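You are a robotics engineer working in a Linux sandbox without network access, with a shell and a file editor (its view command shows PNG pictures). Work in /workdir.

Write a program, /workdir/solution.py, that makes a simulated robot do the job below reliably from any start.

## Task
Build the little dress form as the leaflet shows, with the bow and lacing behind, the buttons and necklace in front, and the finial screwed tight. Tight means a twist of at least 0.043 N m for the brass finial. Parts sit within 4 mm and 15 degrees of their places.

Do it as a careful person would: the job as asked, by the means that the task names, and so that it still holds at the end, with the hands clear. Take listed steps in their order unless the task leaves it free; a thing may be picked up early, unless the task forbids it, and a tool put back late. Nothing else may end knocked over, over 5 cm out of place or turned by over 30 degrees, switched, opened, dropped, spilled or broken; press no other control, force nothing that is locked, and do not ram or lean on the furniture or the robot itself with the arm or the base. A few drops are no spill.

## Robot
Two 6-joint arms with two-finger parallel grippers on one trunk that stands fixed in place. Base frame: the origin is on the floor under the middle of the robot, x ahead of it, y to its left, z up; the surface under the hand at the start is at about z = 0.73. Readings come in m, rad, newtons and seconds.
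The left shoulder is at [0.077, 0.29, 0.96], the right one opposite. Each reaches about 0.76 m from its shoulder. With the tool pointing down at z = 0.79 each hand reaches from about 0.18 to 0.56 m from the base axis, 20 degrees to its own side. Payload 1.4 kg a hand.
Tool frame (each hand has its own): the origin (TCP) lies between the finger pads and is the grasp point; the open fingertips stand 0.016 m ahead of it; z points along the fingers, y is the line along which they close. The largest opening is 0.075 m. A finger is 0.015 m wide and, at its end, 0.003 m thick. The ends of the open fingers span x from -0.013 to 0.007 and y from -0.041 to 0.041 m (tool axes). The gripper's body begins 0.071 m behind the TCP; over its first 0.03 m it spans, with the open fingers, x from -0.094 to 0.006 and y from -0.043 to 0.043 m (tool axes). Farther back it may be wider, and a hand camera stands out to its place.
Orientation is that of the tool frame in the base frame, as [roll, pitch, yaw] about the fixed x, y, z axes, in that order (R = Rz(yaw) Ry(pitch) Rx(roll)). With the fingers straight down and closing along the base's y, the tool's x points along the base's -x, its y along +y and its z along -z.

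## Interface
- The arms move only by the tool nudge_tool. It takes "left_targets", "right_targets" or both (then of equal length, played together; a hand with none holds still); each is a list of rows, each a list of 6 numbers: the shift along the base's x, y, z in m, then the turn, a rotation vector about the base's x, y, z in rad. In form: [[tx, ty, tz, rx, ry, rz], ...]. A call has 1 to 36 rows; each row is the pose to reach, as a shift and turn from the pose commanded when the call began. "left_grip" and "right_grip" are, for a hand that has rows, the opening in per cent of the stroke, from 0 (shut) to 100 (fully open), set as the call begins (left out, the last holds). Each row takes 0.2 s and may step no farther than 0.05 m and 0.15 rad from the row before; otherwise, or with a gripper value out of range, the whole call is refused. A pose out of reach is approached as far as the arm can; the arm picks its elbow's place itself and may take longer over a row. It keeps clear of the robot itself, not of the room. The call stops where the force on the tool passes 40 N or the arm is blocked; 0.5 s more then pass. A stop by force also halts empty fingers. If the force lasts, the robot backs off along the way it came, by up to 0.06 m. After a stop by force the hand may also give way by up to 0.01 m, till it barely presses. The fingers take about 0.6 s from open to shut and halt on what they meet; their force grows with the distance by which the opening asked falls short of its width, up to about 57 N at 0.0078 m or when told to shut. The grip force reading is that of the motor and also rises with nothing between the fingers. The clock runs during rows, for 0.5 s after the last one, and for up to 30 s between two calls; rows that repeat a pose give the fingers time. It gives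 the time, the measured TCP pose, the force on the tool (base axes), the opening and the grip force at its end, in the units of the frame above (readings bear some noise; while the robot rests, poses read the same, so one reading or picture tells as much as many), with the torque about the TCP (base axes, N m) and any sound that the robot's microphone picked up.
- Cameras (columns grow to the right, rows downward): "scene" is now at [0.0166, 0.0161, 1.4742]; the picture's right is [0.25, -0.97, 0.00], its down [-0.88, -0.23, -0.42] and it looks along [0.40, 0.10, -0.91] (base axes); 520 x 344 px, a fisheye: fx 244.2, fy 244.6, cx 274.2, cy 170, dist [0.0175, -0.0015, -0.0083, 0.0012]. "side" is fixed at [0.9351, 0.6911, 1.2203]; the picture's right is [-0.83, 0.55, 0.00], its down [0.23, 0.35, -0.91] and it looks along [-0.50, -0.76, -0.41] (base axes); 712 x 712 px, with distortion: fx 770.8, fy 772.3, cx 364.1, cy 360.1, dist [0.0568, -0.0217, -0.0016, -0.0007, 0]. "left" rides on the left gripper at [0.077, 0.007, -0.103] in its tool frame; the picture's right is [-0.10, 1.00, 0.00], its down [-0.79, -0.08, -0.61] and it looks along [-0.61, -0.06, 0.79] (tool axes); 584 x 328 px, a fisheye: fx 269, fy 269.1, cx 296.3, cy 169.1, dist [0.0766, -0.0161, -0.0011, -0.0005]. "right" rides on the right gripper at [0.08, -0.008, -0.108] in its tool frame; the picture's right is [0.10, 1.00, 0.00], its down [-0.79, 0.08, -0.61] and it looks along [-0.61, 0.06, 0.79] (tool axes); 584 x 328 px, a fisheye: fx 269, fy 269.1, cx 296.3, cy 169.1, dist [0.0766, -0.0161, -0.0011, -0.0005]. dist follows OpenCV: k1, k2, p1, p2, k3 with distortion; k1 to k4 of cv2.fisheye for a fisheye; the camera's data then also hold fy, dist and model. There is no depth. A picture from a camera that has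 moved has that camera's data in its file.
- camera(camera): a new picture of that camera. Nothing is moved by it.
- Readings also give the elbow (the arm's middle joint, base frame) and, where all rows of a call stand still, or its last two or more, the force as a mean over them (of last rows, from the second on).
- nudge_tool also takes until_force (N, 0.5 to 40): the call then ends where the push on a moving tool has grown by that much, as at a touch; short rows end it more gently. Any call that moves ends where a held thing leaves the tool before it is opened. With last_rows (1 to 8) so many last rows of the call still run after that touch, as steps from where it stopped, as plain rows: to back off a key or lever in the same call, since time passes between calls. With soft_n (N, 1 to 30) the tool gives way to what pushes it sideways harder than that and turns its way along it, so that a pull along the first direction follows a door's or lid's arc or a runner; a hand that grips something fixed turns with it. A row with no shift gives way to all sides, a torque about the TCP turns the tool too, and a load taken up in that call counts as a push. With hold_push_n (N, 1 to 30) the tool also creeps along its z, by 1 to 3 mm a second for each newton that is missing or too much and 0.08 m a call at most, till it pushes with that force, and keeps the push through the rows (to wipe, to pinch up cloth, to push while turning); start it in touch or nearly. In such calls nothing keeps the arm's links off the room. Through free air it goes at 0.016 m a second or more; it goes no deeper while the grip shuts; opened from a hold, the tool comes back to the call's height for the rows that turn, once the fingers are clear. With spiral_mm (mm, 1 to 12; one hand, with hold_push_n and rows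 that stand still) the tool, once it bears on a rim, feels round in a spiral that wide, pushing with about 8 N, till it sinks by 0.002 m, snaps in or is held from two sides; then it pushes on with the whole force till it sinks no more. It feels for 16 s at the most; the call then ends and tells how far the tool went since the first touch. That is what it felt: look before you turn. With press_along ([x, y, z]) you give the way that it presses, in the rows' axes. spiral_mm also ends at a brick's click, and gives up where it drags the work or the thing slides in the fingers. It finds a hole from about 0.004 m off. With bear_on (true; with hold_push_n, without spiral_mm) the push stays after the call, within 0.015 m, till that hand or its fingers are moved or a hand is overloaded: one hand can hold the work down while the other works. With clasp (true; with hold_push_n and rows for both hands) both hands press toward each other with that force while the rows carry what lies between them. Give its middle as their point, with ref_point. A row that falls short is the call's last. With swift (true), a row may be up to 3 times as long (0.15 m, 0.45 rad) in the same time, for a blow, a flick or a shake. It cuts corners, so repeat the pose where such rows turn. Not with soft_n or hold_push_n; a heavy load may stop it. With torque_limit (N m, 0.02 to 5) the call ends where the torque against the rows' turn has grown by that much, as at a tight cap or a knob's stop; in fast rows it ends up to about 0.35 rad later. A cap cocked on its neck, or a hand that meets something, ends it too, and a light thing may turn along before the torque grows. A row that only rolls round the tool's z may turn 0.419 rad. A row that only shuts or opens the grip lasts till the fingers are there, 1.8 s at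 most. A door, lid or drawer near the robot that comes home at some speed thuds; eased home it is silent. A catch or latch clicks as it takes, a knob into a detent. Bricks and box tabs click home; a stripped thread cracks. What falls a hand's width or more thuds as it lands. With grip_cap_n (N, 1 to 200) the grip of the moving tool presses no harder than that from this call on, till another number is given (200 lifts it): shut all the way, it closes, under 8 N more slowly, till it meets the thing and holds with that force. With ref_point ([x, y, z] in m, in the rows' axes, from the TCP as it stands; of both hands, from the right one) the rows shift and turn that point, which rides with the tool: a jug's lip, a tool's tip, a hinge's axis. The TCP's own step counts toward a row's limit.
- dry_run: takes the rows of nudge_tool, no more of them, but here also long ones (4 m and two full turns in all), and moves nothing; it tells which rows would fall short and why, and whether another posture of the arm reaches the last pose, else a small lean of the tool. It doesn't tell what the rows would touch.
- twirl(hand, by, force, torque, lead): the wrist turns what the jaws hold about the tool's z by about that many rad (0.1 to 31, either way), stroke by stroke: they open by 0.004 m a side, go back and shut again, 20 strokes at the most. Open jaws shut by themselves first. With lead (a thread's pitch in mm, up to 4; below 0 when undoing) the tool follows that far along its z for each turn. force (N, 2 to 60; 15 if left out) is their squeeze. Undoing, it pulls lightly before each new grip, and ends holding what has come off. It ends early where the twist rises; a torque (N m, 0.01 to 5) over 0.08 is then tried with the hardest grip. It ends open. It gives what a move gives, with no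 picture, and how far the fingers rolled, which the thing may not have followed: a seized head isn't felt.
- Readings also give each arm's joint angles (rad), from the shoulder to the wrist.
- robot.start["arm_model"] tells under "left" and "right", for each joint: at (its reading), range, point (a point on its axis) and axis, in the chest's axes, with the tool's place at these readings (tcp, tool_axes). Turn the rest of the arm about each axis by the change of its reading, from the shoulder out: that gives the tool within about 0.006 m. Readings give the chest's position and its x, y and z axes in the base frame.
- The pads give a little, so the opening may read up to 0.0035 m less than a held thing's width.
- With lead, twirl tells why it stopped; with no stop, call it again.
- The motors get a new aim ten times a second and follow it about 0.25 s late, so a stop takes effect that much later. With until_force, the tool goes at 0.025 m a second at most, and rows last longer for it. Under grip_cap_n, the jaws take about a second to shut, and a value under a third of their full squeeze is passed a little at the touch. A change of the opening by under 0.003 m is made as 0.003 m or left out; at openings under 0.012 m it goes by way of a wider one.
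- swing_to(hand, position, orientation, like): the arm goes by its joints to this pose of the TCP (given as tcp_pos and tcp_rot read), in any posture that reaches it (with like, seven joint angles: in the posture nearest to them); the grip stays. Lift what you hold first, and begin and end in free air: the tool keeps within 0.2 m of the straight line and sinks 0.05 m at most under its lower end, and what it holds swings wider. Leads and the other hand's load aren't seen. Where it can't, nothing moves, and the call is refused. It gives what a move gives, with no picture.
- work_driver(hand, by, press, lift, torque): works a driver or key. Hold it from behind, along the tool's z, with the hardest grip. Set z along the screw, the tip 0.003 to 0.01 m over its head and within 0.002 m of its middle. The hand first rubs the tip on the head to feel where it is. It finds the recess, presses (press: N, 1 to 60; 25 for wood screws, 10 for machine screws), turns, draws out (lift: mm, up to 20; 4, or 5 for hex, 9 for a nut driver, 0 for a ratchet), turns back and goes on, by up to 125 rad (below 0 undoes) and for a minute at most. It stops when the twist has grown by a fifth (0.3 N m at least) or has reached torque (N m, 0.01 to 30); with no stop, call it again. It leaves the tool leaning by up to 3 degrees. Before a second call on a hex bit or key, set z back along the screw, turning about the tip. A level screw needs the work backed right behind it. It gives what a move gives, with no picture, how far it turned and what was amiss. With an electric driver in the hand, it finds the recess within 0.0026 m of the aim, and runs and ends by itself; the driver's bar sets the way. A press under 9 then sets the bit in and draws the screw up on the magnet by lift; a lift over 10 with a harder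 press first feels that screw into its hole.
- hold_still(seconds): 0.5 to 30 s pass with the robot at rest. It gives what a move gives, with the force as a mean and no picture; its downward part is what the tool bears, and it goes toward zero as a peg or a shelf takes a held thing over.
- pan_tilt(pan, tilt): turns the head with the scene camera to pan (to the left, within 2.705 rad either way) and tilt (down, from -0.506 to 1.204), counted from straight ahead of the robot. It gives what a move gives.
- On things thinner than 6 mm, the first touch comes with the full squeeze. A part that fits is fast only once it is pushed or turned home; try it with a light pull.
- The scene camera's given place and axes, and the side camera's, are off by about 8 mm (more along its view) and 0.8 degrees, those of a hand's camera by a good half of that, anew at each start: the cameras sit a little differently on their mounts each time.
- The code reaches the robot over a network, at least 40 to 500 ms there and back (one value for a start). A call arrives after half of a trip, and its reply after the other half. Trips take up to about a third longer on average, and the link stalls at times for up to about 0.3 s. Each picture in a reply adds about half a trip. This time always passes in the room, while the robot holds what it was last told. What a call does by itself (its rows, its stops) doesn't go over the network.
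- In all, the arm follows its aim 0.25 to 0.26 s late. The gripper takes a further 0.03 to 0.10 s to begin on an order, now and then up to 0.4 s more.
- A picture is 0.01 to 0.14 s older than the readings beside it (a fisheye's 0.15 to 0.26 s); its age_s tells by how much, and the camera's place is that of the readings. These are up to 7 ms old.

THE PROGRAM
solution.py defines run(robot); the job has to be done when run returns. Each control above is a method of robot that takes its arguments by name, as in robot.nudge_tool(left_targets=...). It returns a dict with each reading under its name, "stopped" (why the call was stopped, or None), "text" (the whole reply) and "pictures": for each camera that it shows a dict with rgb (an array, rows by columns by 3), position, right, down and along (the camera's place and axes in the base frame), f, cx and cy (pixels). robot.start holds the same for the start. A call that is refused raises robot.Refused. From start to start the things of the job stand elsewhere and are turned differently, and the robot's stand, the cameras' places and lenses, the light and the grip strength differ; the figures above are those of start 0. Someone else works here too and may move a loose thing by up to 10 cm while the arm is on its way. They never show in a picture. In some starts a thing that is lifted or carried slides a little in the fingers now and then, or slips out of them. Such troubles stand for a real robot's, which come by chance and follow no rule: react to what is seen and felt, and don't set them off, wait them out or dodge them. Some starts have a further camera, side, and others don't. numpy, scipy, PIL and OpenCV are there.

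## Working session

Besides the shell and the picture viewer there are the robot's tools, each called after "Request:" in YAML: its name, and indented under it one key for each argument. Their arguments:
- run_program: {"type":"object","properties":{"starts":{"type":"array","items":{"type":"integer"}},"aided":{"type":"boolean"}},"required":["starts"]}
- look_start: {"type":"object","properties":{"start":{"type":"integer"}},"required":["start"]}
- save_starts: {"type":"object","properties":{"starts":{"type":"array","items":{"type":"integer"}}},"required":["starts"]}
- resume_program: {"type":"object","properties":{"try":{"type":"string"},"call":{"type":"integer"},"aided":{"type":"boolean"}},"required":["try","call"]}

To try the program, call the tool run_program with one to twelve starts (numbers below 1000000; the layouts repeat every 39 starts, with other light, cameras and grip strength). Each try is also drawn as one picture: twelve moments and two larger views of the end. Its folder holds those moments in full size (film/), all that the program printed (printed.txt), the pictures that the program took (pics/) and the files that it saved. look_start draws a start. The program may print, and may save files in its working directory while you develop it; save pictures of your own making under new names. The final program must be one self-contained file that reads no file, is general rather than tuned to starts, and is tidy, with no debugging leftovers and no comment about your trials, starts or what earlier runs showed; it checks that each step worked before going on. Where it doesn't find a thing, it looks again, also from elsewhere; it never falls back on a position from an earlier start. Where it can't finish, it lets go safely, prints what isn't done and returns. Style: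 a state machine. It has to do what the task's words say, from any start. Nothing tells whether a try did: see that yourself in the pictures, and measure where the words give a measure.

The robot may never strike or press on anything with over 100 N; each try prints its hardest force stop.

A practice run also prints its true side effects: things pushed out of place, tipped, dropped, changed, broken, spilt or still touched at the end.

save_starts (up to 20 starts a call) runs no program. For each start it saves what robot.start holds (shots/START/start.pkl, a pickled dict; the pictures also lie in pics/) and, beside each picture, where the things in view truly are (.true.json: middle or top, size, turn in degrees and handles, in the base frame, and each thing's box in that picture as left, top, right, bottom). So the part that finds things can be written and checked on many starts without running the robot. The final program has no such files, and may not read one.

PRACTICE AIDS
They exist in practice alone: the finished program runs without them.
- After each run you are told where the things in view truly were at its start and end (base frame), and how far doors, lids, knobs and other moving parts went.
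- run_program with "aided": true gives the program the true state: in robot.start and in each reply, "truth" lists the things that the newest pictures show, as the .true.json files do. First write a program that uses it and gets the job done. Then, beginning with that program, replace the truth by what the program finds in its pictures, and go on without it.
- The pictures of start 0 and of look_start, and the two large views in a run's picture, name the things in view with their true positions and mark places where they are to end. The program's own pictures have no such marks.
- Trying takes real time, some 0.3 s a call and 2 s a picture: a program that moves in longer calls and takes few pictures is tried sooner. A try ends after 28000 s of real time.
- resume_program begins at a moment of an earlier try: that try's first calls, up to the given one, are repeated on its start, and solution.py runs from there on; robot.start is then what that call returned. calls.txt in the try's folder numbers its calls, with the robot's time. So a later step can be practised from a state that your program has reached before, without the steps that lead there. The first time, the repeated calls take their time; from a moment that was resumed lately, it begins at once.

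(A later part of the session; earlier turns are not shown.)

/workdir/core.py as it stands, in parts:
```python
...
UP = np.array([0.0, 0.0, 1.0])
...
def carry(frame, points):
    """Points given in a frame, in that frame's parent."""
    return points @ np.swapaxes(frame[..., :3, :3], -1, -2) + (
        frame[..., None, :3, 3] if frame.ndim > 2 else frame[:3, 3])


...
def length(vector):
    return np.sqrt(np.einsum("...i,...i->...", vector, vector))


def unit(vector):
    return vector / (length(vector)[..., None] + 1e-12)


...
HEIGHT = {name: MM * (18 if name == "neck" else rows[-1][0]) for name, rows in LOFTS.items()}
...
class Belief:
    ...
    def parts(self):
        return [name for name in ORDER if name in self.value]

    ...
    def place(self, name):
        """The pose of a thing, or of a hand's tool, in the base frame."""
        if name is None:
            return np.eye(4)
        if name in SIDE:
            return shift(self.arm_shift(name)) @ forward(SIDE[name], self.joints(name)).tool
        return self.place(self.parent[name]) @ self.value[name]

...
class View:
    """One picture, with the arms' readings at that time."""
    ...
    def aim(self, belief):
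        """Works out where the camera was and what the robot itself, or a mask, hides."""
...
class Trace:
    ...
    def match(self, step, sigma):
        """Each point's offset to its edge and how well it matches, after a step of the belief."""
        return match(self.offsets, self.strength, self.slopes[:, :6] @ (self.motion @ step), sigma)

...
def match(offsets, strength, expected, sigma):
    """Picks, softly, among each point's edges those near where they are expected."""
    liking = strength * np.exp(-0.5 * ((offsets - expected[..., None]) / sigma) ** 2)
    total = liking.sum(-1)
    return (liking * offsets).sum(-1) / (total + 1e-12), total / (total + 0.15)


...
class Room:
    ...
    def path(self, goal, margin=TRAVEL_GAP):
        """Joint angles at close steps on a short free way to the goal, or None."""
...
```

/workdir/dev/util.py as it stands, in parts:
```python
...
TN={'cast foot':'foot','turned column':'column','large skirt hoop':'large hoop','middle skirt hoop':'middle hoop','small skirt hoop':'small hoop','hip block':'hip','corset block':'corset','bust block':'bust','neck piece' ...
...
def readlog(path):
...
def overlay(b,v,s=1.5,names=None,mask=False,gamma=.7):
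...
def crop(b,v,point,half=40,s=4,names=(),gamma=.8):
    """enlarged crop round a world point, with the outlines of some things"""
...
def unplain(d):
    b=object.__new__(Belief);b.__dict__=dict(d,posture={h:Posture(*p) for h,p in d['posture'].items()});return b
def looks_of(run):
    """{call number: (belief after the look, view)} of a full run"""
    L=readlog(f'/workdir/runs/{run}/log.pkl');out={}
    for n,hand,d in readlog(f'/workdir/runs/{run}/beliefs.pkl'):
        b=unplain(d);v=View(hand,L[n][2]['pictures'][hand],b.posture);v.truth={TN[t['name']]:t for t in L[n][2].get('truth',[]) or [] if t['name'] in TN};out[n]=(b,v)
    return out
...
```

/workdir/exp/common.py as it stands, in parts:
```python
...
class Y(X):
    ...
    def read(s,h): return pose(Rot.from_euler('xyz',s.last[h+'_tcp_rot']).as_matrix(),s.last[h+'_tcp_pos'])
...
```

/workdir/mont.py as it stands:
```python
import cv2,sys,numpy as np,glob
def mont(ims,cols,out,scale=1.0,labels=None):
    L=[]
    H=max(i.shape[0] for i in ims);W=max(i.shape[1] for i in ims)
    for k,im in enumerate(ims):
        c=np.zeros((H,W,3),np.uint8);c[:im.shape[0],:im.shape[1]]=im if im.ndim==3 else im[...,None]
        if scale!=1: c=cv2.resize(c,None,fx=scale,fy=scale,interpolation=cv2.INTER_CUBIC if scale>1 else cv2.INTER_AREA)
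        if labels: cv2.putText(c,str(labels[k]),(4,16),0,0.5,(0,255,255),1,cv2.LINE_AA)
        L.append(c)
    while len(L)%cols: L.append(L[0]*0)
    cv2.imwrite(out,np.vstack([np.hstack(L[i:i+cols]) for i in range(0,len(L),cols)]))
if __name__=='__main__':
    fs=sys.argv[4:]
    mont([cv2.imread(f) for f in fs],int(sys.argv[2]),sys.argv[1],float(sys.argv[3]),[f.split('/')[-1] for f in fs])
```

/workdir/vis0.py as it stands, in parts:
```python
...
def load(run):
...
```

```bash
cd /workdir; cat src/10_geometry.py src/32_tables.py src/34_parts.py | cut -c1-220
```

```text
"""Builds the little dress form with two arms and their hand cameras.

The program keeps one Gaussian belief over the errors of both arms and the poses of the
board and of all parts.  Every picture corrects it by the edges of the parts' known shapes.
A planner picks hand, grasp and path on that belief, and a state machine (class Builder)
takes the steps of the leaflet, checking each of them before it goes on.
"""
import copy
from collections import namedtuple

import cv2
import numpy as np
from scipy import ndimage
from scipy.sparse import csgraph
from scipy.spatial.transform import Rotation

cv2.setNumThreads(1)

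MM = 0.001
DEG = np.pi / 180
UP = np.array([0.0, 0.0, 1.0])


# ---------------------------------------------------------------------------------------
# Rigid motions.  A pose is a 4 x 4 matrix; all helpers take stacks of them, too.
# ---------------------------------------------------------------------------------------

def rot(vector):
    vector = np.array(vector, float)
    return Rotation.from_rotvec(vector.reshape(-1, 3)).as_matrix().reshape(vector.shape + (3,))


def rotvec(matrix):
    return Rotation.from_matrix(matrix.reshape(-1, 3, 3)).as_rotvec().reshape(matrix.shape[:-1])


def pose(turn=np.eye(3), place=(0.0, 0.0, 0.0)):
    turn, place = np.asarray(turn, float), np.asarray(place, float)
    result = np.zeros(np.broadcast_shapes(turn.shape[:-2], place.shape[:-1]) + (4, 4))
    result[..., :3, :3], result[..., :3, 3], result[..., 3, 3] = turn, place, 1.0
    return result


def spin(angle, axis=UP):
    """The pose that turns by angle about an axis through the origin."""
    return pose(rot(np.multiply.outer(angle, axis)))


def shift(vector):
    return pose(place=vector)


def invert(frame):
    back = np.swapaxes(frame[..., :3, :3], -1, -2)
    return pose(back, -(back @ frame[..., :3, 3:])[..., 0])


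def carry(frame, points):
    """Points given in a frame, in that frame's parent."""
    return points @ np.swapaxes(frame[..., :3, :3], -1, -2) + (
        frame[..., None, :3, 3] if frame.ndim > 2 else frame[:3, 3])


def nudged(frame, step):
    """A pose shifted by step[:3] and turned by step[3:] about its origin, in the parent's axes."""
    return pose(rot(step[..., 3:]) @ frame[..., :3, :3], frame[..., :3, 3] + step[..., :3])


def gap(start, end):
    """The step that nudges one pose into another."""
    turn = end[..., :3, :3] @ np.swapaxes(start[..., :3, :3], -1, -2)
    return np.concatenate([end[..., :3, 3] - start[..., :3, 3], rotvec(turn)], -1)


def length(vector):
    return np.sqrt(np.einsum("...i,...i->...", vector, vector))


def unit(vector):
    return vector / (length(vector)[..., None] + 1e-12)


def dot(a, b):
    return np.einsum("...i,...i->...", a, b)


def skew(v):
    return np.array([[0, -v[2], v[1]], [v[2], 0, -v[0]], [-v[1], v[0], 0]])


def wrap(angle, period=2 * np.pi):
    return (angle + period / 2) % period - period / 2


def yaw_of(frame):
    return np.arctan2(frame[..., 1, 0] - frame[..., 0, 1], frame[..., 0, 0] + frame[..., 1, 1])


def lean_of(frame):
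    return np.arccos(np.clip(frame[..., 2, 2], -1, 1))


def grid(*axes):
    """All combinations of the given values, as one flat array for each."""
    return [a.ravel() for a in np.meshgrid(*axes, indexing="ij")]


def tool_turn(heading, tilt):
    """The tool pointing down, swung by tilt toward heading, with its camera trailing behind."""
    return spin(heading) @ spin(-tilt, (0.0, 1.0, 0.0)) @ pose(np.diag([-1.0, 1.0, -1.0]))


PEG = (4.5, 11.0, 1.5)
PEG_RISE = PEG[1] * MM
WIRE_RADIUS = 1.4 * MM
HUB = [(0, 10.35), (22, 10.35)]
LOFTS = {
    "foot": [(0, 46.7), (5.8, 46.9), (9.7, 35), (13, 17.5), (16, 13.5)],
    "column": [(0, 12.9), (2.3, 12.9), (5.3, 11.1), (13.6, 10.7), (18.8, 13.3), (22.4, 11.2),
               (26.8, 10.1), (29.3, 11.8), (30, 11.8)],
    "large hoop": HUB,
    "middle hoop": HUB,
    "small hoop": HUB,
    "hip": [(0, 28.2, 22.3, 2.8), (5.4, 29.1, 23.9, 3.2), (13.5, 27.3, 22.2, 2.8),
            (21.7, 22.7, 17.8, 1.1), (28, 19.1, 14.6, 0.4)],
    "corset": [(0, 18.9, 14.5, 0.3), (8.8, 16.8, 13, 1.1), (20.9, 20.3, 15.8, -0.1),
               (32, 23.8, 18.9, -2.6)],
    "bust": [(0, 23.7, 18.8, -2.2), (4.9, 24.1, 20, -3.1), (12.6, 25.5, 18.4, -1.7),
             (19.3, 27.7, 16.1, -0.4), (24.8, 28.4, 13.6, 0.3), (31.2, 17.3, 11.3, 0.3),
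             (34, 9.7, 10.3, 0.1)],
    "neck": [(0, 10.6), (6.1, 9.8), (12, 10.2), (14.4, 11.4), (17.1, 11.4), (17.5, 2.8),
             (24.6, 2.9), (26, 1.9)],
    "finial": [(0, 8.5), (9.8, 8.5), (9.9, 4.6), (13.7, 7.8), (17.4, 6.6), (21.6, 1.7)],
}
CAGES = {
    "large hoop": ((65.3, 2.7), (60.3, 13.2), (68.7, 58.2, 0.6, 21.6, 6.5)),
    "middle hoop": ((54.2, 2.7), (48.7, 13.2), (57.4, 46.1, 0.6, 21.6, 6.5)),
    "small hoop": ((42.1, 2.7), (35, 13.2), (46.1, 31.2, 0.6, 21.6, 6.5)),
}
# The pad's edge and the back edge of each shut finger, from the tip on, in the tool frame.
FINGER_EDGES = {
    1: ([(5, 0.3, 16.2), (-5.5, 0.3, 17), (-17.3, 0.1, 3), (-35.3, 1.3, -16.9)],
        [(5.8, 2.7, 15.9), (5.6, 5.4, 2), (5.7, 7.8, -11.4), (5.7, 17.2, -33.7)]),
    -1: ([(4.9, 0.3, 15.9), (-5.1, 0.3, 15.6), (-18, 0.3, 1.6), (-35.3, 1.4, -17.7)],
         [(5.8, 2.7, 16), (5.8, 5.2, 2.1), (5.9, 7.5, -11.3), (6.1, 15, -30.3)]),
}
BOARD_TOP, BOARD_THICKNESS = 0.739, 0.009
BOARD_HALF, BAIZE_HALF = np.array([0.43, 0.165]), np.array([0.42, 0.155])

ORDER = list(LOFTS)
FACED = ("hip", "corset", "bust")
HEIGHT = {name: MM * (18 if name == "neck" else rows[-1][0]) for name, rows in LOFTS.items()}
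RADIUS = {name: MM * (CAGES[name][2][0] if name in CAGES else max(row[1] for row in rows))
          for name, rows in LOFTS.items()}


def part_shape(name):
    shape = Shape(LOFTS[name])
    if name not in ("neck", "finial"):
        shape.with_peg(HEIGHT[name] / MM, *PEG)
    return shape.with_cage(*CAGES[name]) if name in CAGES else shape


def board_shape():
    shape = Shape()
    for out in np.array([(1, 0, 0), (0, 1, 0), (-1, 0, 0), (0, -1, 0)]):
        half, along = np.r_[BAIZE_HALF, 0] / MM, np.cross(UP, out)
        shape.with_line([out * half + way * along * (half - 12) for way in (-1, 1)], out, UP, RIM, 8.0)
    return shape


def finger_shape(width):
    shape = Shape()
    for side, edges in FINGER_EDGES.items():
        pad, back = (np.add(edge, (0, width / MM / 2, 0)) * (1, side, 1) for edge in edges)
        shape.with_line(pad, (0, -side, 0), (0.6, 0, -0.8))
        shape.with_line(back, (0, side, 0), (0.6, 0, -0.8))
        shape.with_line([pad[0], back[0]], (0.8, 0, 0.6), (0.6, 0, -0.8), step=1.0)
    return shape


SHAPES = {name: part_shape(name) for name in ORDER} | {"board": board_shape()}
```

```bash
cd /workdir; grep -n "STATE fetch\|STATE recover" runs/032_start14/notes.txt | cut -c1-200; n=$(grep -n "STATE fetch finial" runs/032_start14/notes.txt | tail -1 | cut -d: -f1); tail -n +$n runs/032_start14/notes.txt | head -70 | cut -c1-280
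```

```text
21:[28 t44 c38] STATE fetch finial right ease 0.36 tilt 45 skew 0 spot [ 307.1 -100.9] lean 21
47:[51 t100 c42] STATE fetch column left ease 1.00 tilt 30 skew 0 seat
83:[83 t139 c48] STATE fetch large hoop left ease 0.89 tilt 40 skew 0 seat
115:[111 t173 c52] STATE fetch middle hoop right ease 1.00 tilt 30 skew 0 seat
142:[134 t207 c56] STATE fetch small hoop left ease 1.00 tilt 30 skew 0 seat
172:[160 t239 c61] STATE fetch hip right ease 0.95 tilt 30 skew 0 seat
204:[188 t280 c65] STATE fetch corset right ease 1.00 tilt 30 skew 0 seat
240:[220 t315 c71] STATE fetch bust left ease 0.96 tilt 35 skew 0 seat
279:[255 t353 c76] STATE fetch neck right ease 1.00 tilt 30 skew -15 seat
316:[287 t400 c83] STATE fetch finial right ease 0.90 tilt 35 skew -15 seat
358:[323 t448 c89] STATE recover the finial isn't where it was expected @confirm:1971 < look_at:1976 < take:2349 < screw:2632 < g:2733
[287 t400 c83] STATE fetch finial right ease 0.90 tilt 35 skew -15 seat
[288 t406 c83] travel r off [ 0.3  0.3 -0.4  0.6  0.3  0.6]
[289 t406 c83] look r rig:1.00/0.95/107 boa:0.53/0.26/92 sma:0.61/0.36/221 hip:0.75/0.30/22 fin:0.87/0.50/75 || foo(-6.0,-4.2,0.9|-2|0/0) bus(-5.9,-4.1,-0.2|-1|0/0) nec(-5.9,-4.4,-0.7|-3|1/0) fin(-6.4,-2.6,0.3|2|0/0)
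[290 t408 c83] glide r miss [ 0.4 -0.9  0. ] [-0.2  0.2  0. ]
[291 t408 c84] look r rig:0.99/0.94/108 boa:0.51/0.18/86 sma:0.51/0.27/102 hip:0.68/0.22/22 fin:0.81/0.45/85 || foo(-6.0,-4.2,0.9|-2|0/0) bus(-6.0,-4.2,-0.2|-1|0/0) nec(-5.9,-4.6,-0.7|-3|1/0) fin(-6.2,-2.5,0.3|2|0/0)
[292 t409 c84] glide r miss [ 0.2 -0.8 -1. ] [-0.3 -0.1 -0.3]
[293 t409 c84] look r rig:1.00/0.95/108 boa:0.32/0.13/83 sma:0.42/0.22/92 hip:0.52/0.29/15 fin:0.82/0.51/85 || foo(-6.0,-4.2,0.9|-2|0/0) bus(-6.0,-4.3,-0.2|-1|0/0) nec(-6.0,-4.6,-0.7|-3|1/0) fin(-6.2,-2.5,0.3|2|0/0)
[294 t411 c84] glide r miss [ 0.3  0.1 -0.3] [ 0.1 -0.3  0.2]
[295 t411 c84] look r rig:1.00/0.94/108 boa:0.32/0.12/84 sma:0.46/0.24/96 hip:0.55/0.25/16 fin:0.85/0.50/84 || foo(-6.0,-4.2,0.9|-2|0/0) bus(-6.1,-4.3,-0.2|-1|0/0) nec(-6.0,-4.7,-0.7|-3|1/0) fin(-6.3,-2.4,0.3|2|0/0)
[296 t412 c84] grip r 14 -> 16.5
[297 t412 c84] grip r 0 -> 16.2
[298 t414 c84] glide r miss [-0.2  0.2 -1.1] [-0.2  0.2  0.2]
[299 t414 c84] look r boa:0.56/0.28/104 col:0.65/0.38/73 sma:0.63/0.38/245 hip:0.81/0.43/26 fin:0.80/0.57/47 || foo(-6.0,-4.2,0.9|-2|0/0) bus(-6.1,-4.3,-0.2|-1|0/0) nec(-6.0,-4.7,-0.7|-3|1/0) fin(-6.0,-1.8,-0.0|-13|0/0)
[299 t414 c84] STATE fit 
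[300 t418 c85] travel l off [-0.1  0.2 -0.  -0.4 -0.3 -0. ]
[301 t423 c85] travel r off [ 0.  -0.3  0.7 -0.5 -0.2 -0.1]
[302 t427 c85] travel l off [ 0.4 -0.  -0.5  0.9  0.3  0.4]
[302 t427 c85] watch True
[303 t427 c85] look r boa:0.97/0.89/76 cor:0.86/0.56/41 bus:0.93/0.63/82 nec:0.84/0.61/91 fin:0.82/0.57/51 || foo(-6.0,-4.2,0.9|-2|0/0) bus(-6.1,-4.4,-0.2|-1|0/0) nec(-5.9,-4.7,-0.7|-2|1/0) fin(-6.0,-2.8,-1.7|31|1/0)
[304 t427 c85] look l lef:0.98/0.92/107 boa:1.00/0.97/103 cor:0.89/0.75/64 bus:0.90/0.65/68 nec:0.95/0.79/61 || foo(-6.0,-4.2,0.9|-2|0/0) bus(-6.1,-4.4,-0.2|-1|0/0) nec(-5.9,-4.6,-0.7|-2|1/0) fin(-5.9,-2.7,-1.7|31|1/0)
[305 t429 c85] glide r miss [-0.9 -1.  -1.7] [-0.5  0.5 -0.1]
[306 t429 c86] look r boa:0.96/0.86/88 mid:0.79/0.47/20 bus:0.93/0.67/91 nec:0.86/0.65/84 fin:0.82/0.54/50 || foo(-6.0,-4.2,0.9|-2|0/0) bus(-6.0,-4.4,-0.2|-1|0/0) nec(-5.7,-4.6,-0.7|-2|1/0) fin(-5.4,-2.2,-1.6|31|1/1)
[307 t429 c86] look l lef:0.98/0.92/107 boa:1.00/0.97/102 bus:0.94/0.72/68 nec:0.96/0.78/60 fin:0.58/0.27/15 || foo(-6.0,-4.2,0.9|-2|0/0) bus(-6.0,-4.4,-0.2|-1|0/0) nec(-5.7,-4.5,-0.8|-2|1/0) fin(-5.4,-0.2,-2.3|31|1/1)
[308 t431 c86] glide r miss [ 0.1 -1.3 -0. ] [-0.1  0.  -0.2]
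[309 t431 c86] look r boa:0.96/0.87/86 mid:0.72/0.38/16 bus:0.93/0.67/88 nec:0.85/0.61/88 fin:0.70/0.52/47 || foo(-6.0,-4.2,0.9|-2|0/0) bus(-6.0,-4.4,-0.2|-1|0/0) nec(-5.7,-4.5,-0.8|-2|1/0) fin(-6.1,0.2,-2.5|31|1/1)
[310 t431 c87] look l lef:0.98/0.92/107 boa:1.00/0.97/102 bus:0.94/0.74/69 nec:0.99/0.83/60 fin:0.39/0.26/22 || foo(-6.0,-4.2,0.9|-2|0/0) bus(-6.0,-4.4,-0.3|-1|0/0) nec(-5.7,-4.5,-0.8|-2|1/0) fin(-6.1,0.2,-2.5|31|1/1)
[311 t433 c87] glide r miss [0.5 0.1 0.1] [-0.  -0.2  0.2]
[312 t433 c87] look r boa:0.96/0.87/85 mid:0.67/0.42/12 bus:0.93/0.65/90 nec:0.75/0.58/90 fin:0.73/0.54/49 || foo(-6.0,-4.2,0.9|-2|0/0) bus(-6.0,-4.4,-0.3|-1|0/0) nec(-5.7,-4.5,-0.8|-2|1/0) fin(-5.5,0.6,-2.8|31|1/2)
[313 t433 c87] look l lef:0.98/0.92/107 boa:1.00/0.97/102 bus:0.94/0.71/69 nec:0.98/0.82/60 fin:0.29/0.12/19 || foo(-6.0,-4.2,0.9|-2|0/0) bus(-6.0,-4.4,-0.3|-1|0/0) nec(-5.7,-4.4,-0.9|-2|1/0) fin(-5.5,0.6,-2.8|31|0/2)
[314 t435 c87] glide r miss [0.3 0.3 0.4] [-0.1 -0.1  0.1]
[315 t435 c88] look r boa:0.96/0.86/83 sma:0.78/0.46/14 bus:0.94/0.68/90 nec:0.71/0.53/93 fin:0.70/0.52/49 || foo(-6.0,-4.2,0.9|-2|0/0) bus(-6.0,-4.4,-0.3|-1|0/0) nec(-5.7,-4.4,-0.9|-2|1/0) fin(-5.8,0.1,-1.4|31|1/2)
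[316 t435 c88] look l lef:0.98/0.91/107 boa:1.00/0.97/102 bus:0.96/0.76/69 nec:0.97/0.82/61 fin:0.43/0.26/20 || foo(-6.0,-4.2,0.9|-2|0/0) bus(-6.0,-4.4,-0.3|-1|0/0) nec(-5.7,-4.4,-0.9|-2|1/0) fin(-5.8,0.2,-1.5|31|1/2)
[317 t437 c88] glide r miss [0.6 0.1 0.8] [ 0.2  0.  -0. ]
[318 t440 c88] travel l off [-0.2  0.2  0.  -0.3  0.  -0. ]
[318 t440 c88] watch True
[318 t440 c88] STATE screw 
[319 t444 c88] glide r miss [-0.1  0.2  0.7] [-0.2 -0.6  0.3]
[320 t444 c88] grip r 30 -> 29.1
[321 t448 c88] glide r miss [-0.   1.8  1.8] [ 0.5 -0.1 -0.2]
[322 t448 c89] look l lef:0.99/0.95/107 boa:0.90/0.80/117 || foo(-6.0,-4.1,0.9|-2|0/0) bus(-3.1,-3.6,-0.3|-37|0/0) nec(-4.6,-4.8,-0.9|-44|0/0) fin(137.5,-258.8,969.6|-1|0/90)
[322 t448 c89] twist [ 0.   0.  -0.2 -0.2 -0.8 -4.1 -6.8 -5.5] wind 0.1 thread 5.7 [('cas', -135.0), ('lar', -136.0), ('mid', 43.0), ('sma', -137.0), ('bus', -138.0), ('nec', -137.0)] foo(-5.9,-4.2,0.9|-2|0/0) bus(-5.6,-3.5,-0.3|-11|1/0) nec(-5.9,-3.9,-0.9|-17|1/0) fin(136.0,-257
[323 t448 c89] look r rig:0.91/0.74/109 boa:0.95/0.86/83 bus:0.92/0.63/89 nec:0.81/0.61/79 fin:0.23/0.05/83 || foo(-5.9,-4.1,0.9|-2|0/0) bus(-5.6,-4.1,-0.3|-2|0/0) nec(-5.5,-4.3,-0.9|-8|0/0) fin(136.4,-258.2,969.6|35|0/90)
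[323 t448 c89] STATE recover the finial isn't where it was expected @confirm:1971 < look_at:1976 < take:2349 < screw:2632 < g:2733
[324 t452 c89] glide l miss [-1.5  1.  -1.4] [ 0.2  0.2 -0.1]
[325 t454 c89] glide r miss [-0.6 -0.1 -0.1] [ 0.4 -0.1 -0.1]
[326 t458 c90] travel l off [ 0.1 -0.3  0.6 -0.3  0.1  0.4]
[327 t462 c90] travel r off [ 0.1 -0.3 -0.1 -0.2  0.  -0.4]
[327 t462 c90] STATE examine 
[328 t467 c90] travel l off [ 0.2  0.  -0.1 -0.   0.3  0.1]
[328 t467 c90] watch True
[329 t467 c90] look l lef:0.98/0.85/107 boa:0.49/0.40/29 bus:0.73/0.55/51 nec:0.96/0.72/80 || foo(-5.9,-4.2,0.9|-2|0/0) cor(-5.2,-4.9,-0.1|-0|0/0) bus(-5.5,-4.3,-0.3|-1|0/0) nec(-5.3,-4.6,-0.9|-8|0/0)
[330 t472 c90] travel r off [ 0.  -0.   0.3 -0.4 -0.2  0.4]
[330 t472 c90] watch True
[331 t472 c90] look r rig:0.97/0.79/108 boa:0.97/0.87/97 cor:0.87/0.59/64 bus:0.92/0.61/76 nec:0.83/0.59/82 || foo(-5.9,-4.2,0.9|-2|0/0) cor(-5.0,-5.2,-0.1|-1|0/0) bus(-5.4,-4.8,-0.3|-1|0/0) nec(-5.2,-5.1,-0.9|-8|0/0)
[332 t476 c91] travel l off [-0.2  0.1 -0.2  0.1 -0.5 -0.2]
[332 t476 c91] watch True
[333 t476 c91] look l lef:0.98/0.93/107 boa:0.92/0.84/99 cor:0.96/0.75/58 bus:0.82/0.46/90 nec:0.96/0.84/90 || foo(-5.9,-4.1,0.9|-2|0/0) cor(-5.1,-5.0,-0.1|-1|0/0) bus(-5.5,-4.6,-0.3|-1|0/0) nec(-5.4,-4.8,-0.9|-7|0/0)
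[333 t476 c92] find_on_form False
[333 t476 c92] STATE decide 
[333 t476 c92] STATE search 
[334 t482 c92] travel r off [ 0.  -0.5 -0.1  0.3 -0.1 -0.2]
[335 t484 c92] travel l off [ 0.1 -0.5  0.9 -0.5  0.2 -0.2]
[337 t487 c92] travel l off [ 0.1  0.3 -0.3  0.2  0.4  0.6]
[339 t491 c92] travel l off [-0.4 -0.   0.1 -0.1 -0.4 -0.6]
[340 t494 c92] travel r off [ 0.1 -0.1 -0.1 -0.1 -0.3 -0.1]
[342 t498 c93] travel r off [-0.2 -0.1  0.1  0.4  0.   0.3]
[343 t498 c96] found fin:0.29(MISSING)
[343 t498 c97] STATE decide 
[343 t498 c97] STATE survey 
[344 t508 c98] travel r off [ 0.4 -0.2  0.6 -0.7  0.6  0.4]
```

```bash
cd /workdir/dev; export OMP_NUM_THREADS=1 OPENBLAS_NUM_THREADS=1; python3 - <<'EOF'
from util import *
Ls=looks_of('032_start14');ims=[];lab=[]
for n in (295,299,303,304,306,307,309,310,315,316):
    b,v=Ls[n];p=carry(b.place('finial'),HEIGHT['finial']/2*UP)
    ims.append(crop(b,v,p,40,4,()));lab.append(f'{n}{v.hand[0]}')
    ims.append(crop(b,v,p,40,4,b.parts()));lab.append('')
mont(ims,4,'/tmp/v.png',labels=lab)
cv2.imwrite('/tmp/v2.png',np.vstack([np.hstack([overlay(*Ls[n],1.4) for n in p]) for p in ((295,299),(306,307))]))
EOF
```

```text
(no output)
```

View /tmp/v.png

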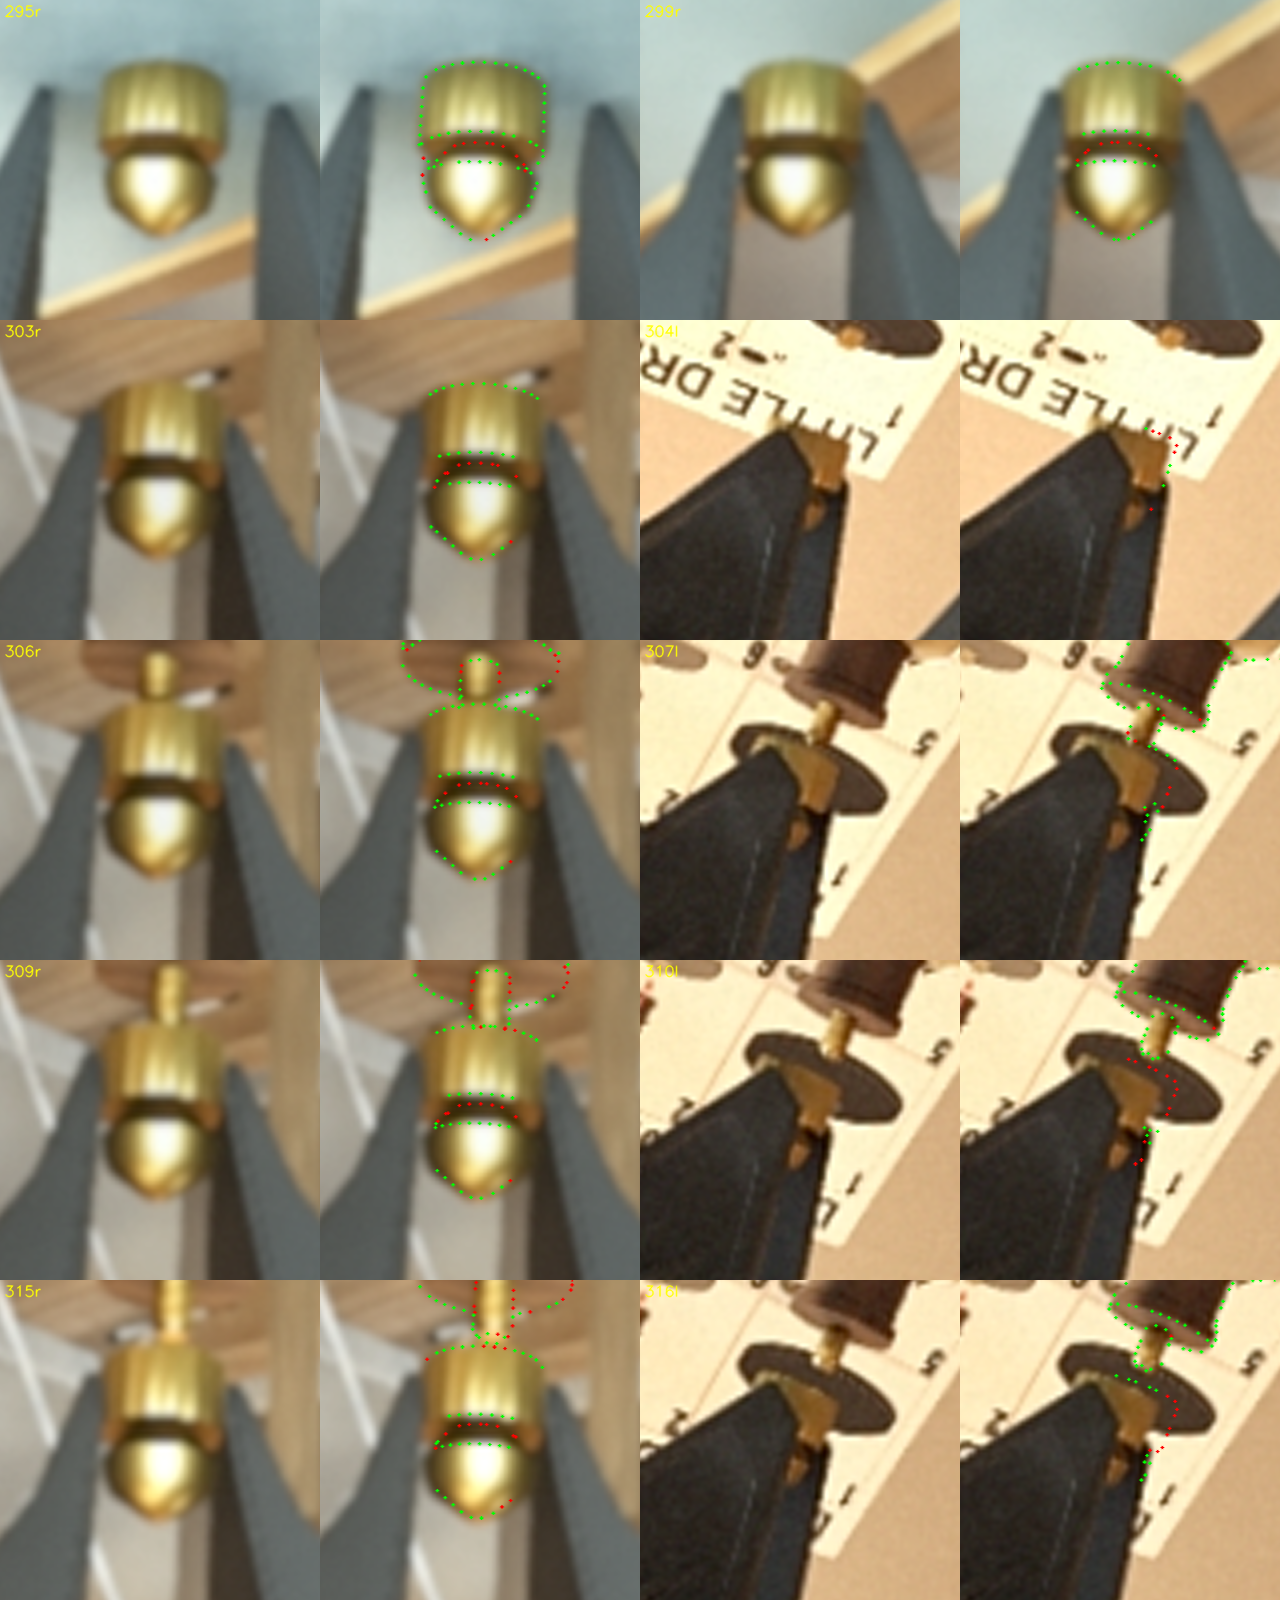

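View /tmp/v2.png

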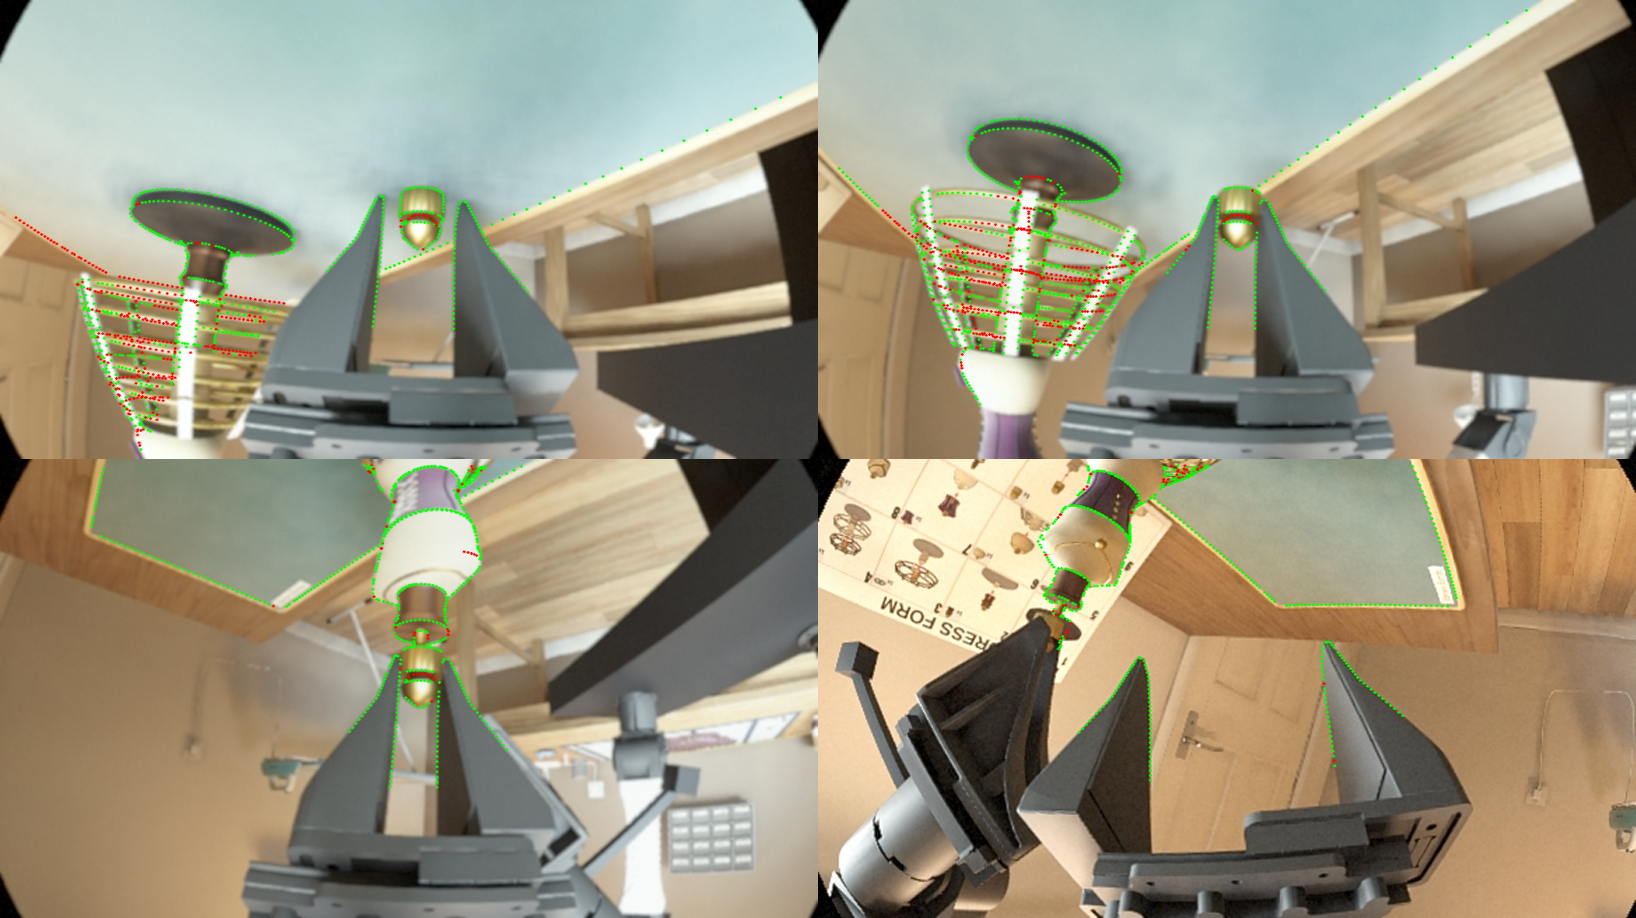

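```bash
cd /workdir/dev; export OMP_NUM_THREADS=1 OPENBLAS_NUM_THREADS=1; cat > s_fin.py <<'EOF'
from util import *
import re
# collects the looks of each finial line-up into /tmp/fin_<run>.pkl
for d in sorted(glob.glob('/workdir/runs/0[23]*')):
    run=os.path.basename(d)
    if int(run[:3])<28 or not os.path.exists(d+'/notes.txt') or os.path.exists(f'/tmp/fin_{run}.pkl'): continue
    lines=open(d+'/notes.txt').read().split('\n');start=None;out=[]
    for l in lines:
        m=re.match(r'\[(\d+) ',l)
        if not m: continue
        if 'STATE fetch finial' in l and 'seat' in l: start=int(m[1])
        if 'STATE screw' in l and start: out.append((start,int(m[1])));start=None
    if not out: continue
    L=readlog(d+'/log.pkl');B={n:(h,x) for n,h,x in readlog(d+'/beliefs.pkl')}
    a,z=out[-1]
    pickle.dump(dict(log=[(n,)+tuple(L[n]) for n in range(a,min(z+12,len(L)))],beliefs={n:B[n] for n in B if a-12<=n<z+12},span=(a,z),start=L[0][2]),open(f'/tmp/fin_{run}.pkl','wb'))
EOF
python3 s_fin.py; ls /tmp/fin_*; cd ..; for d in runs/028* runs/029* runs/03*; do n=$(grep -n "STATE screw" $d/notes.txt | head -1 | cut -d: -f1); [ -n "$n" ] && echo "$d $(head -n $n $d/notes.txt | grep ' look ' | tail -2 | sed 's/.*\(fin:[^ ]*\).*||.*\(nec([^)]*)\) \(fin([^)]*)\).*/\1 \2 \3/' | cut -c1-90| tr '\n' ' ') $(tail -n +$n $d/notes.txt | grep -m1 twist | sed 's/.*wind \([^ ]*\).*sma., \([^)]*\)).*/wind \1/' | cut -c1-30)"; done
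```

```text
/tmp/fin_028_start10.pkl
/tmp/fin_028_start2.pkl
/tmp/fin_028_start24.pkl
/tmp/fin_029_start1.pkl
/tmp/fin_029_start39.pkl
/tmp/fin_029_start52.pkl
/tmp/fin_029_start56.pkl
/tmp/fin_029_start65.pkl
/tmp/fin_029_start76.pkl
/tmp/fin_030_start46.pkl
/tmp/fin_030_start58.pkl
/tmp/fin_030_start62.pkl
/tmp/fin_030_start67.pkl
/tmp/fin_030_start71.pkl
/tmp/fin_030_start76.pkl
/tmp/fin_031_start3.pkl
/tmp/fin_031_start4.pkl
/tmp/fin_031_start67.pkl
/tmp/fin_031_start8.pkl
/tmp/fin_031_start9.pkl
/tmp/fin_032_start11.pkl
/tmp/fin_032_start12.pkl
/tmp/fin_032_start14.pkl
/tmp/fin_032_start6.pkl
/tmp/fin_032_start9.pkl
runs/028_start10 fin:0.82/0.55/49 nec(2.1,-2.0,-0.8|2|0/0) fin(1.5,-0.4,-1.1|-17|1/3) fin:0.74/0.27/27 nec(2.1,-1.9,-0.8|2|0/0) fin(1.7,-0.8,0.0|-17|1/3)  wind 5.5
runs/028_start2 fin:0.90/0.61/53 nec(-2.1,1.8,-1.4|2|1/0) fin(-2.0,2.8,-0.5|43|0/1) fin:0.78/0.38/24 nec(-2.1,1.8,-1.4|2|1/0) fin(-2.0,2.6,-0.1|43|0/1)  wind 4.9
runs/028_start24 fin:0.87/0.61/51 nec(7.8,1.2,-1.6|-4|0/0) fin(8.0,0.5,-0.5|42|0/1) fin:0.72/0.31/33 nec(7.8,1.2,-1.6|-4|0/0) fin(8.1,0.6,-0.4|42|0/1)  wind 6.3
runs/029_start1 fin:0.91/0.69/36 nec(10.0,-1.9,-1.1|1|0/0) fin(10.4,-2.5,-1.3|30|1/0) fin:0.98/0.82/19 nec(9.9,-2.0,-1.1|0|0/0) fin(10.5,-2.7,-0.9|30|0/0)  wind 4.9
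runs/029_start39 fin:0.93/0.70/36 nec(6.6,3.5,-1.2|-2|0/0) fin(6.4,2.6,-0.7|43|0/1) fin:0.94/0.66/22 nec(6.6,3.6,-1.2|-2|0/0) fin(6.4,2.4,-0.4|43|0/1)  [391 t647 c86] STATE recover t
runs/029_start52 fin:0.88/0.67/51 nec(3.6,7.1,-1.2|1|0/0) fin(3.4,8.0,-1.1|16|1/2) fin:0.95/0.69/20 nec(3.6,7.1,-1.2|1|0/0) fin(3.4,8.0,-1.0|16|1/2)  wind 4.7
runs/029_start56 fin:0.83/0.52/49 nec(-4.2,-1.0,-1.0|-2|0/0) fin(-5.1,-2.1,-0.5|31|1/0) fin:0.88/0.56/20 nec(-4.2,-0.9,-1.0|-2|0/0) fin(-4.9,-2.1,0.1|31|0/0)  wind 1.3
runs/029_start65 fin:0.87/0.64/38 nec(5.8,2.0,-1.4|-1|0/0) fin(5.1,2.0,-1.0|-30|0/2) fin:0.88/0.62/39 nec(5.8,2.1,-1.4|-1|0/0) fin(5.2,2.5,-0.9|-30|0/2)  wind 4.4
runs/029_start76 fin:0.87/0.54/45 nec(-2.2,0.8,-0.8|-1|0/0) fin(-1.9,0.2,-0.7|31|2/1) fin:0.80/0.39/19 nec(-2.2,0.8,-0.8|-1|0/0) fin(-1.6,1.1,-0.4|31|1/1)  wind 4.4
runs/030_start46 fin:0.94/0.65/51 nec(5.0,-1.8,-0.7|2|0/0) fin(4.5,-3.1,-0.8|14|0/1) fin:0.89/0.57/29 nec(4.9,-1.8,-0.6|2|0/0) fin(4.8,-3.2,-0.2|14|0/1)  wind 5.2
runs/030_start58 fin:0.77/0.55/56 nec(5.3,1.2,-1.2|-1|0/0) fin(5.5,1.7,-1.2|44|1/1) fin:0.94/0.69/31 nec(5.3,1.3,-1.3|-1|0/0) fin(5.6,1.8,-1.2|44|1/1)  wind 4.6
runs/030_start62 fin:0.85/0.63/53 nec(2.1,2.3,-0.9|1|0/0) fin(2.1,1.9,-1.0|30|1/1) fin:0.83/0.60/10 nec(2.1,2.4,-0.9|1|0/0) fin(2.1,1.8,-0.7|30|1/1)  wind 4.4
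runs/030_start67 fin:0.91/0.61/35 nec(8.3,2.3,-0.6|-0|0/0) fin(9.1,3.6,-1.3|43|1/2) [309 t519 c75] look r rig:0.96/0.83/107 cor:0.74/0.52/23 bus:0.97/0.76/53 nec:0.98/0.77/51  wind 5.1
runs/030_start71 fin:0.88/0.54/53 nec(4.0,-3.6,-0.6|-2|0/0) fin(3.6,-3.3,-1.0|29|0/0) fin:0.91/0.56/17 nec(4.0,-3.6,-0.6|-2|0/0) fin(3.7,-3.2,0.5|29|0/0)  wind 3.9
runs/030_start76 fin:0.86/0.53/52 nec(-2.1,1.3,-1.0|2|0/0) fin(-0.4,1.5,-1.3|-19|1/1) [320 t447 c74] look r rig:1.00/0.97/107 boa:0.81/0.53/17 cor:0.93/0.69/65 bus:0.95/0.74/65  wind 4.6
runs/031_start3 fin:0.81/0.57/51 nec(3.3,2.9,-0.7|0|0/0) fin(3.5,2.5,-0.4|32|0/2) fin:0.90/0.62/21 nec(3.3,3.0,-0.8|0|1/0) fin(3.6,2.5,0.3|32|0/2)  wind 3.1
runs/031_start4 fin:0.90/0.68/52 nec(-3.0,-5.8,-1.2|1|0/0) fin(-3.0,-5.3,-0.9|14|1/1) fin:0.98/0.87/15 nec(-3.0,-5.8,-1.2|1|1/0) fin(-2.9,-5.2,-0.6|14|0/1)  wind 4.5
runs/031_start67 fin:0.89/0.67/34 nec(7.8,3.6,-0.6|-2|0/0) fin(7.4,2.9,-0.6|30|1/1) fin:0.95/0.68/10 nec(7.9,3.6,-0.6|-2|0/0) fin(7.3,2.8,0.3|30|0/1)  wind 4.8
runs/031_start8 fin:0.89/0.80/34 nec(6.7,2.2,-0.8|-0|0/0) fin(7.1,2.0,-0.9|-22|1/1) fin:0.80/0.37/14 nec(6.7,2.2,-0.9|-0|0/0) fin(7.1,2.0,-0.8|-22|1/1)  wind 4.1
runs/031_start9 fin:0.87/0.68/33 nec(-3.7,-3.7,-0.8|-2|0/0) fin(-3.7,-3.5,-0.8|-4|0/3) fin:0.72/0.29/10 nec(-3.7,-3.7,-0.8|-2|0/0) fin(-3.7,-3.6,-0.2|-4|1/3)  wind 6.3
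runs/032_start11 fin:0.79/0.58/53 nec(-6.3,-5.7,-0.8|-2|0/0) fin(-7.2,-5.4,-0.2|-44|0/1) [302 t494 c83] look r rig:0.99/0.90/108 boa:0.90/0.80/65 cor:0.97/0.77/56 bus:0.96/0.77/66  wind 1.9
runs/032_start12 fin:0.88/0.64/50 nec(-3.8,-6.6,-1.2|-0|0/0) fin(-4.1,-6.7,-1.2|17|0/1) fin:0.98/0.84/10 nec(-3.8,-6.6,-1.2|-0|0/0) fin(-4.0,-6.7,-1.0|17|1/1)  wind 4.7
runs/032_start14 fin:0.70/0.52/49 nec(-5.7,-4.4,-0.9|-2|1/0) fin(-5.8,0.1,-1.4|31|1/2) fin:0.43/0.26/20 nec(-5.7,-4.4,-0.9|-2|1/0) fin(-5.8,0.2,-1.5|31|1/2)  wind 0.1
runs/032_start6 fin:0.86/0.75/41 nec(13.1,3.5,-0.8|-2|1/0) fin(12.4,3.5,-1.0|-19|0/2) fin:0.88/0.61/24 nec(13.0,3.6,-0.8|-2|0/0) fin(12.5,3.4,-0.5|-19|1/2)  wind 4.6
runs/032_start9 fin:0.93/0.70/36 nec(-3.8,-3.5,-0.9|-1|0/0) fin(-4.1,-4.0,-1.4|17|0/2) fin:0.75/0.56/11 nec(-3.7,-3.5,-0.9|-1|0/0) fin(-4.1,-4.0,-1.3|17|0/2)  wind 5.0
```

```bash
cd /workdir/dev; export OMP_NUM_THREADS=1 OPENBLAS_NUM_THREADS=1; cat >> util.py <<'EOF'
FIN=sorted(os.path.basename(p)[4:-4] for p in glob.glob('/tmp/fin_*.pkl'))
def fin_looks(run):
    """[(call, belief after, view)] from the fetch of the finial to its first stroke"""
    D=pickle.load(open(f'/tmp/fin_{run}.pkl','rb'));out=[]
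    for n,name,k,r in D['log']:
        if name=='camera' and n in D['beliefs'] and n<=D['span'][1]:
            h,d=D['beliefs'][n];b=unplain(d);v=View(h,r['pictures'][h],b.posture);v.truth={TN[t['name']]:t for t in r.get('truth',[]) or [] if t['name'] in TN};v.aim(b);out.append((n,b,v))
    return out
EOF
python3 - <<'EOF'
from util import *
ims=[];lab=[]
for run in FIN:
    Ls=fin_looks(run);n,b,v=Ls[-1];h=b.parent['finial']
    n,b,v=[x for x in Ls if x[2].hand!=h][-1]
    p=carry(b.place('finial'),0.004*UP);T=b.place(h);ray=unit(v.frame[:3,3]-p);loc=ray@T[:3,:3]
    im=crop(b,v,p,30,4,b.parts())
    ims.append(im);lab.append(f'{run[1:3]}_{run[9:]} az{np.degrees(np.arctan2(ray@unit(np.cross(T[:3,1],UP)),abs(ray@T[:3,1]))):.0f} el{np.degrees(np.arcsin(ray[2])):.0f} d{length(v.frame[:3,3]-p)*100:.0f} t{np.degrees(np.arccos(-T[2,2])):.0f}')
mont(ims,5,'/tmp/v.png',labels=lab)
EOF
```

```text
(no output)
```

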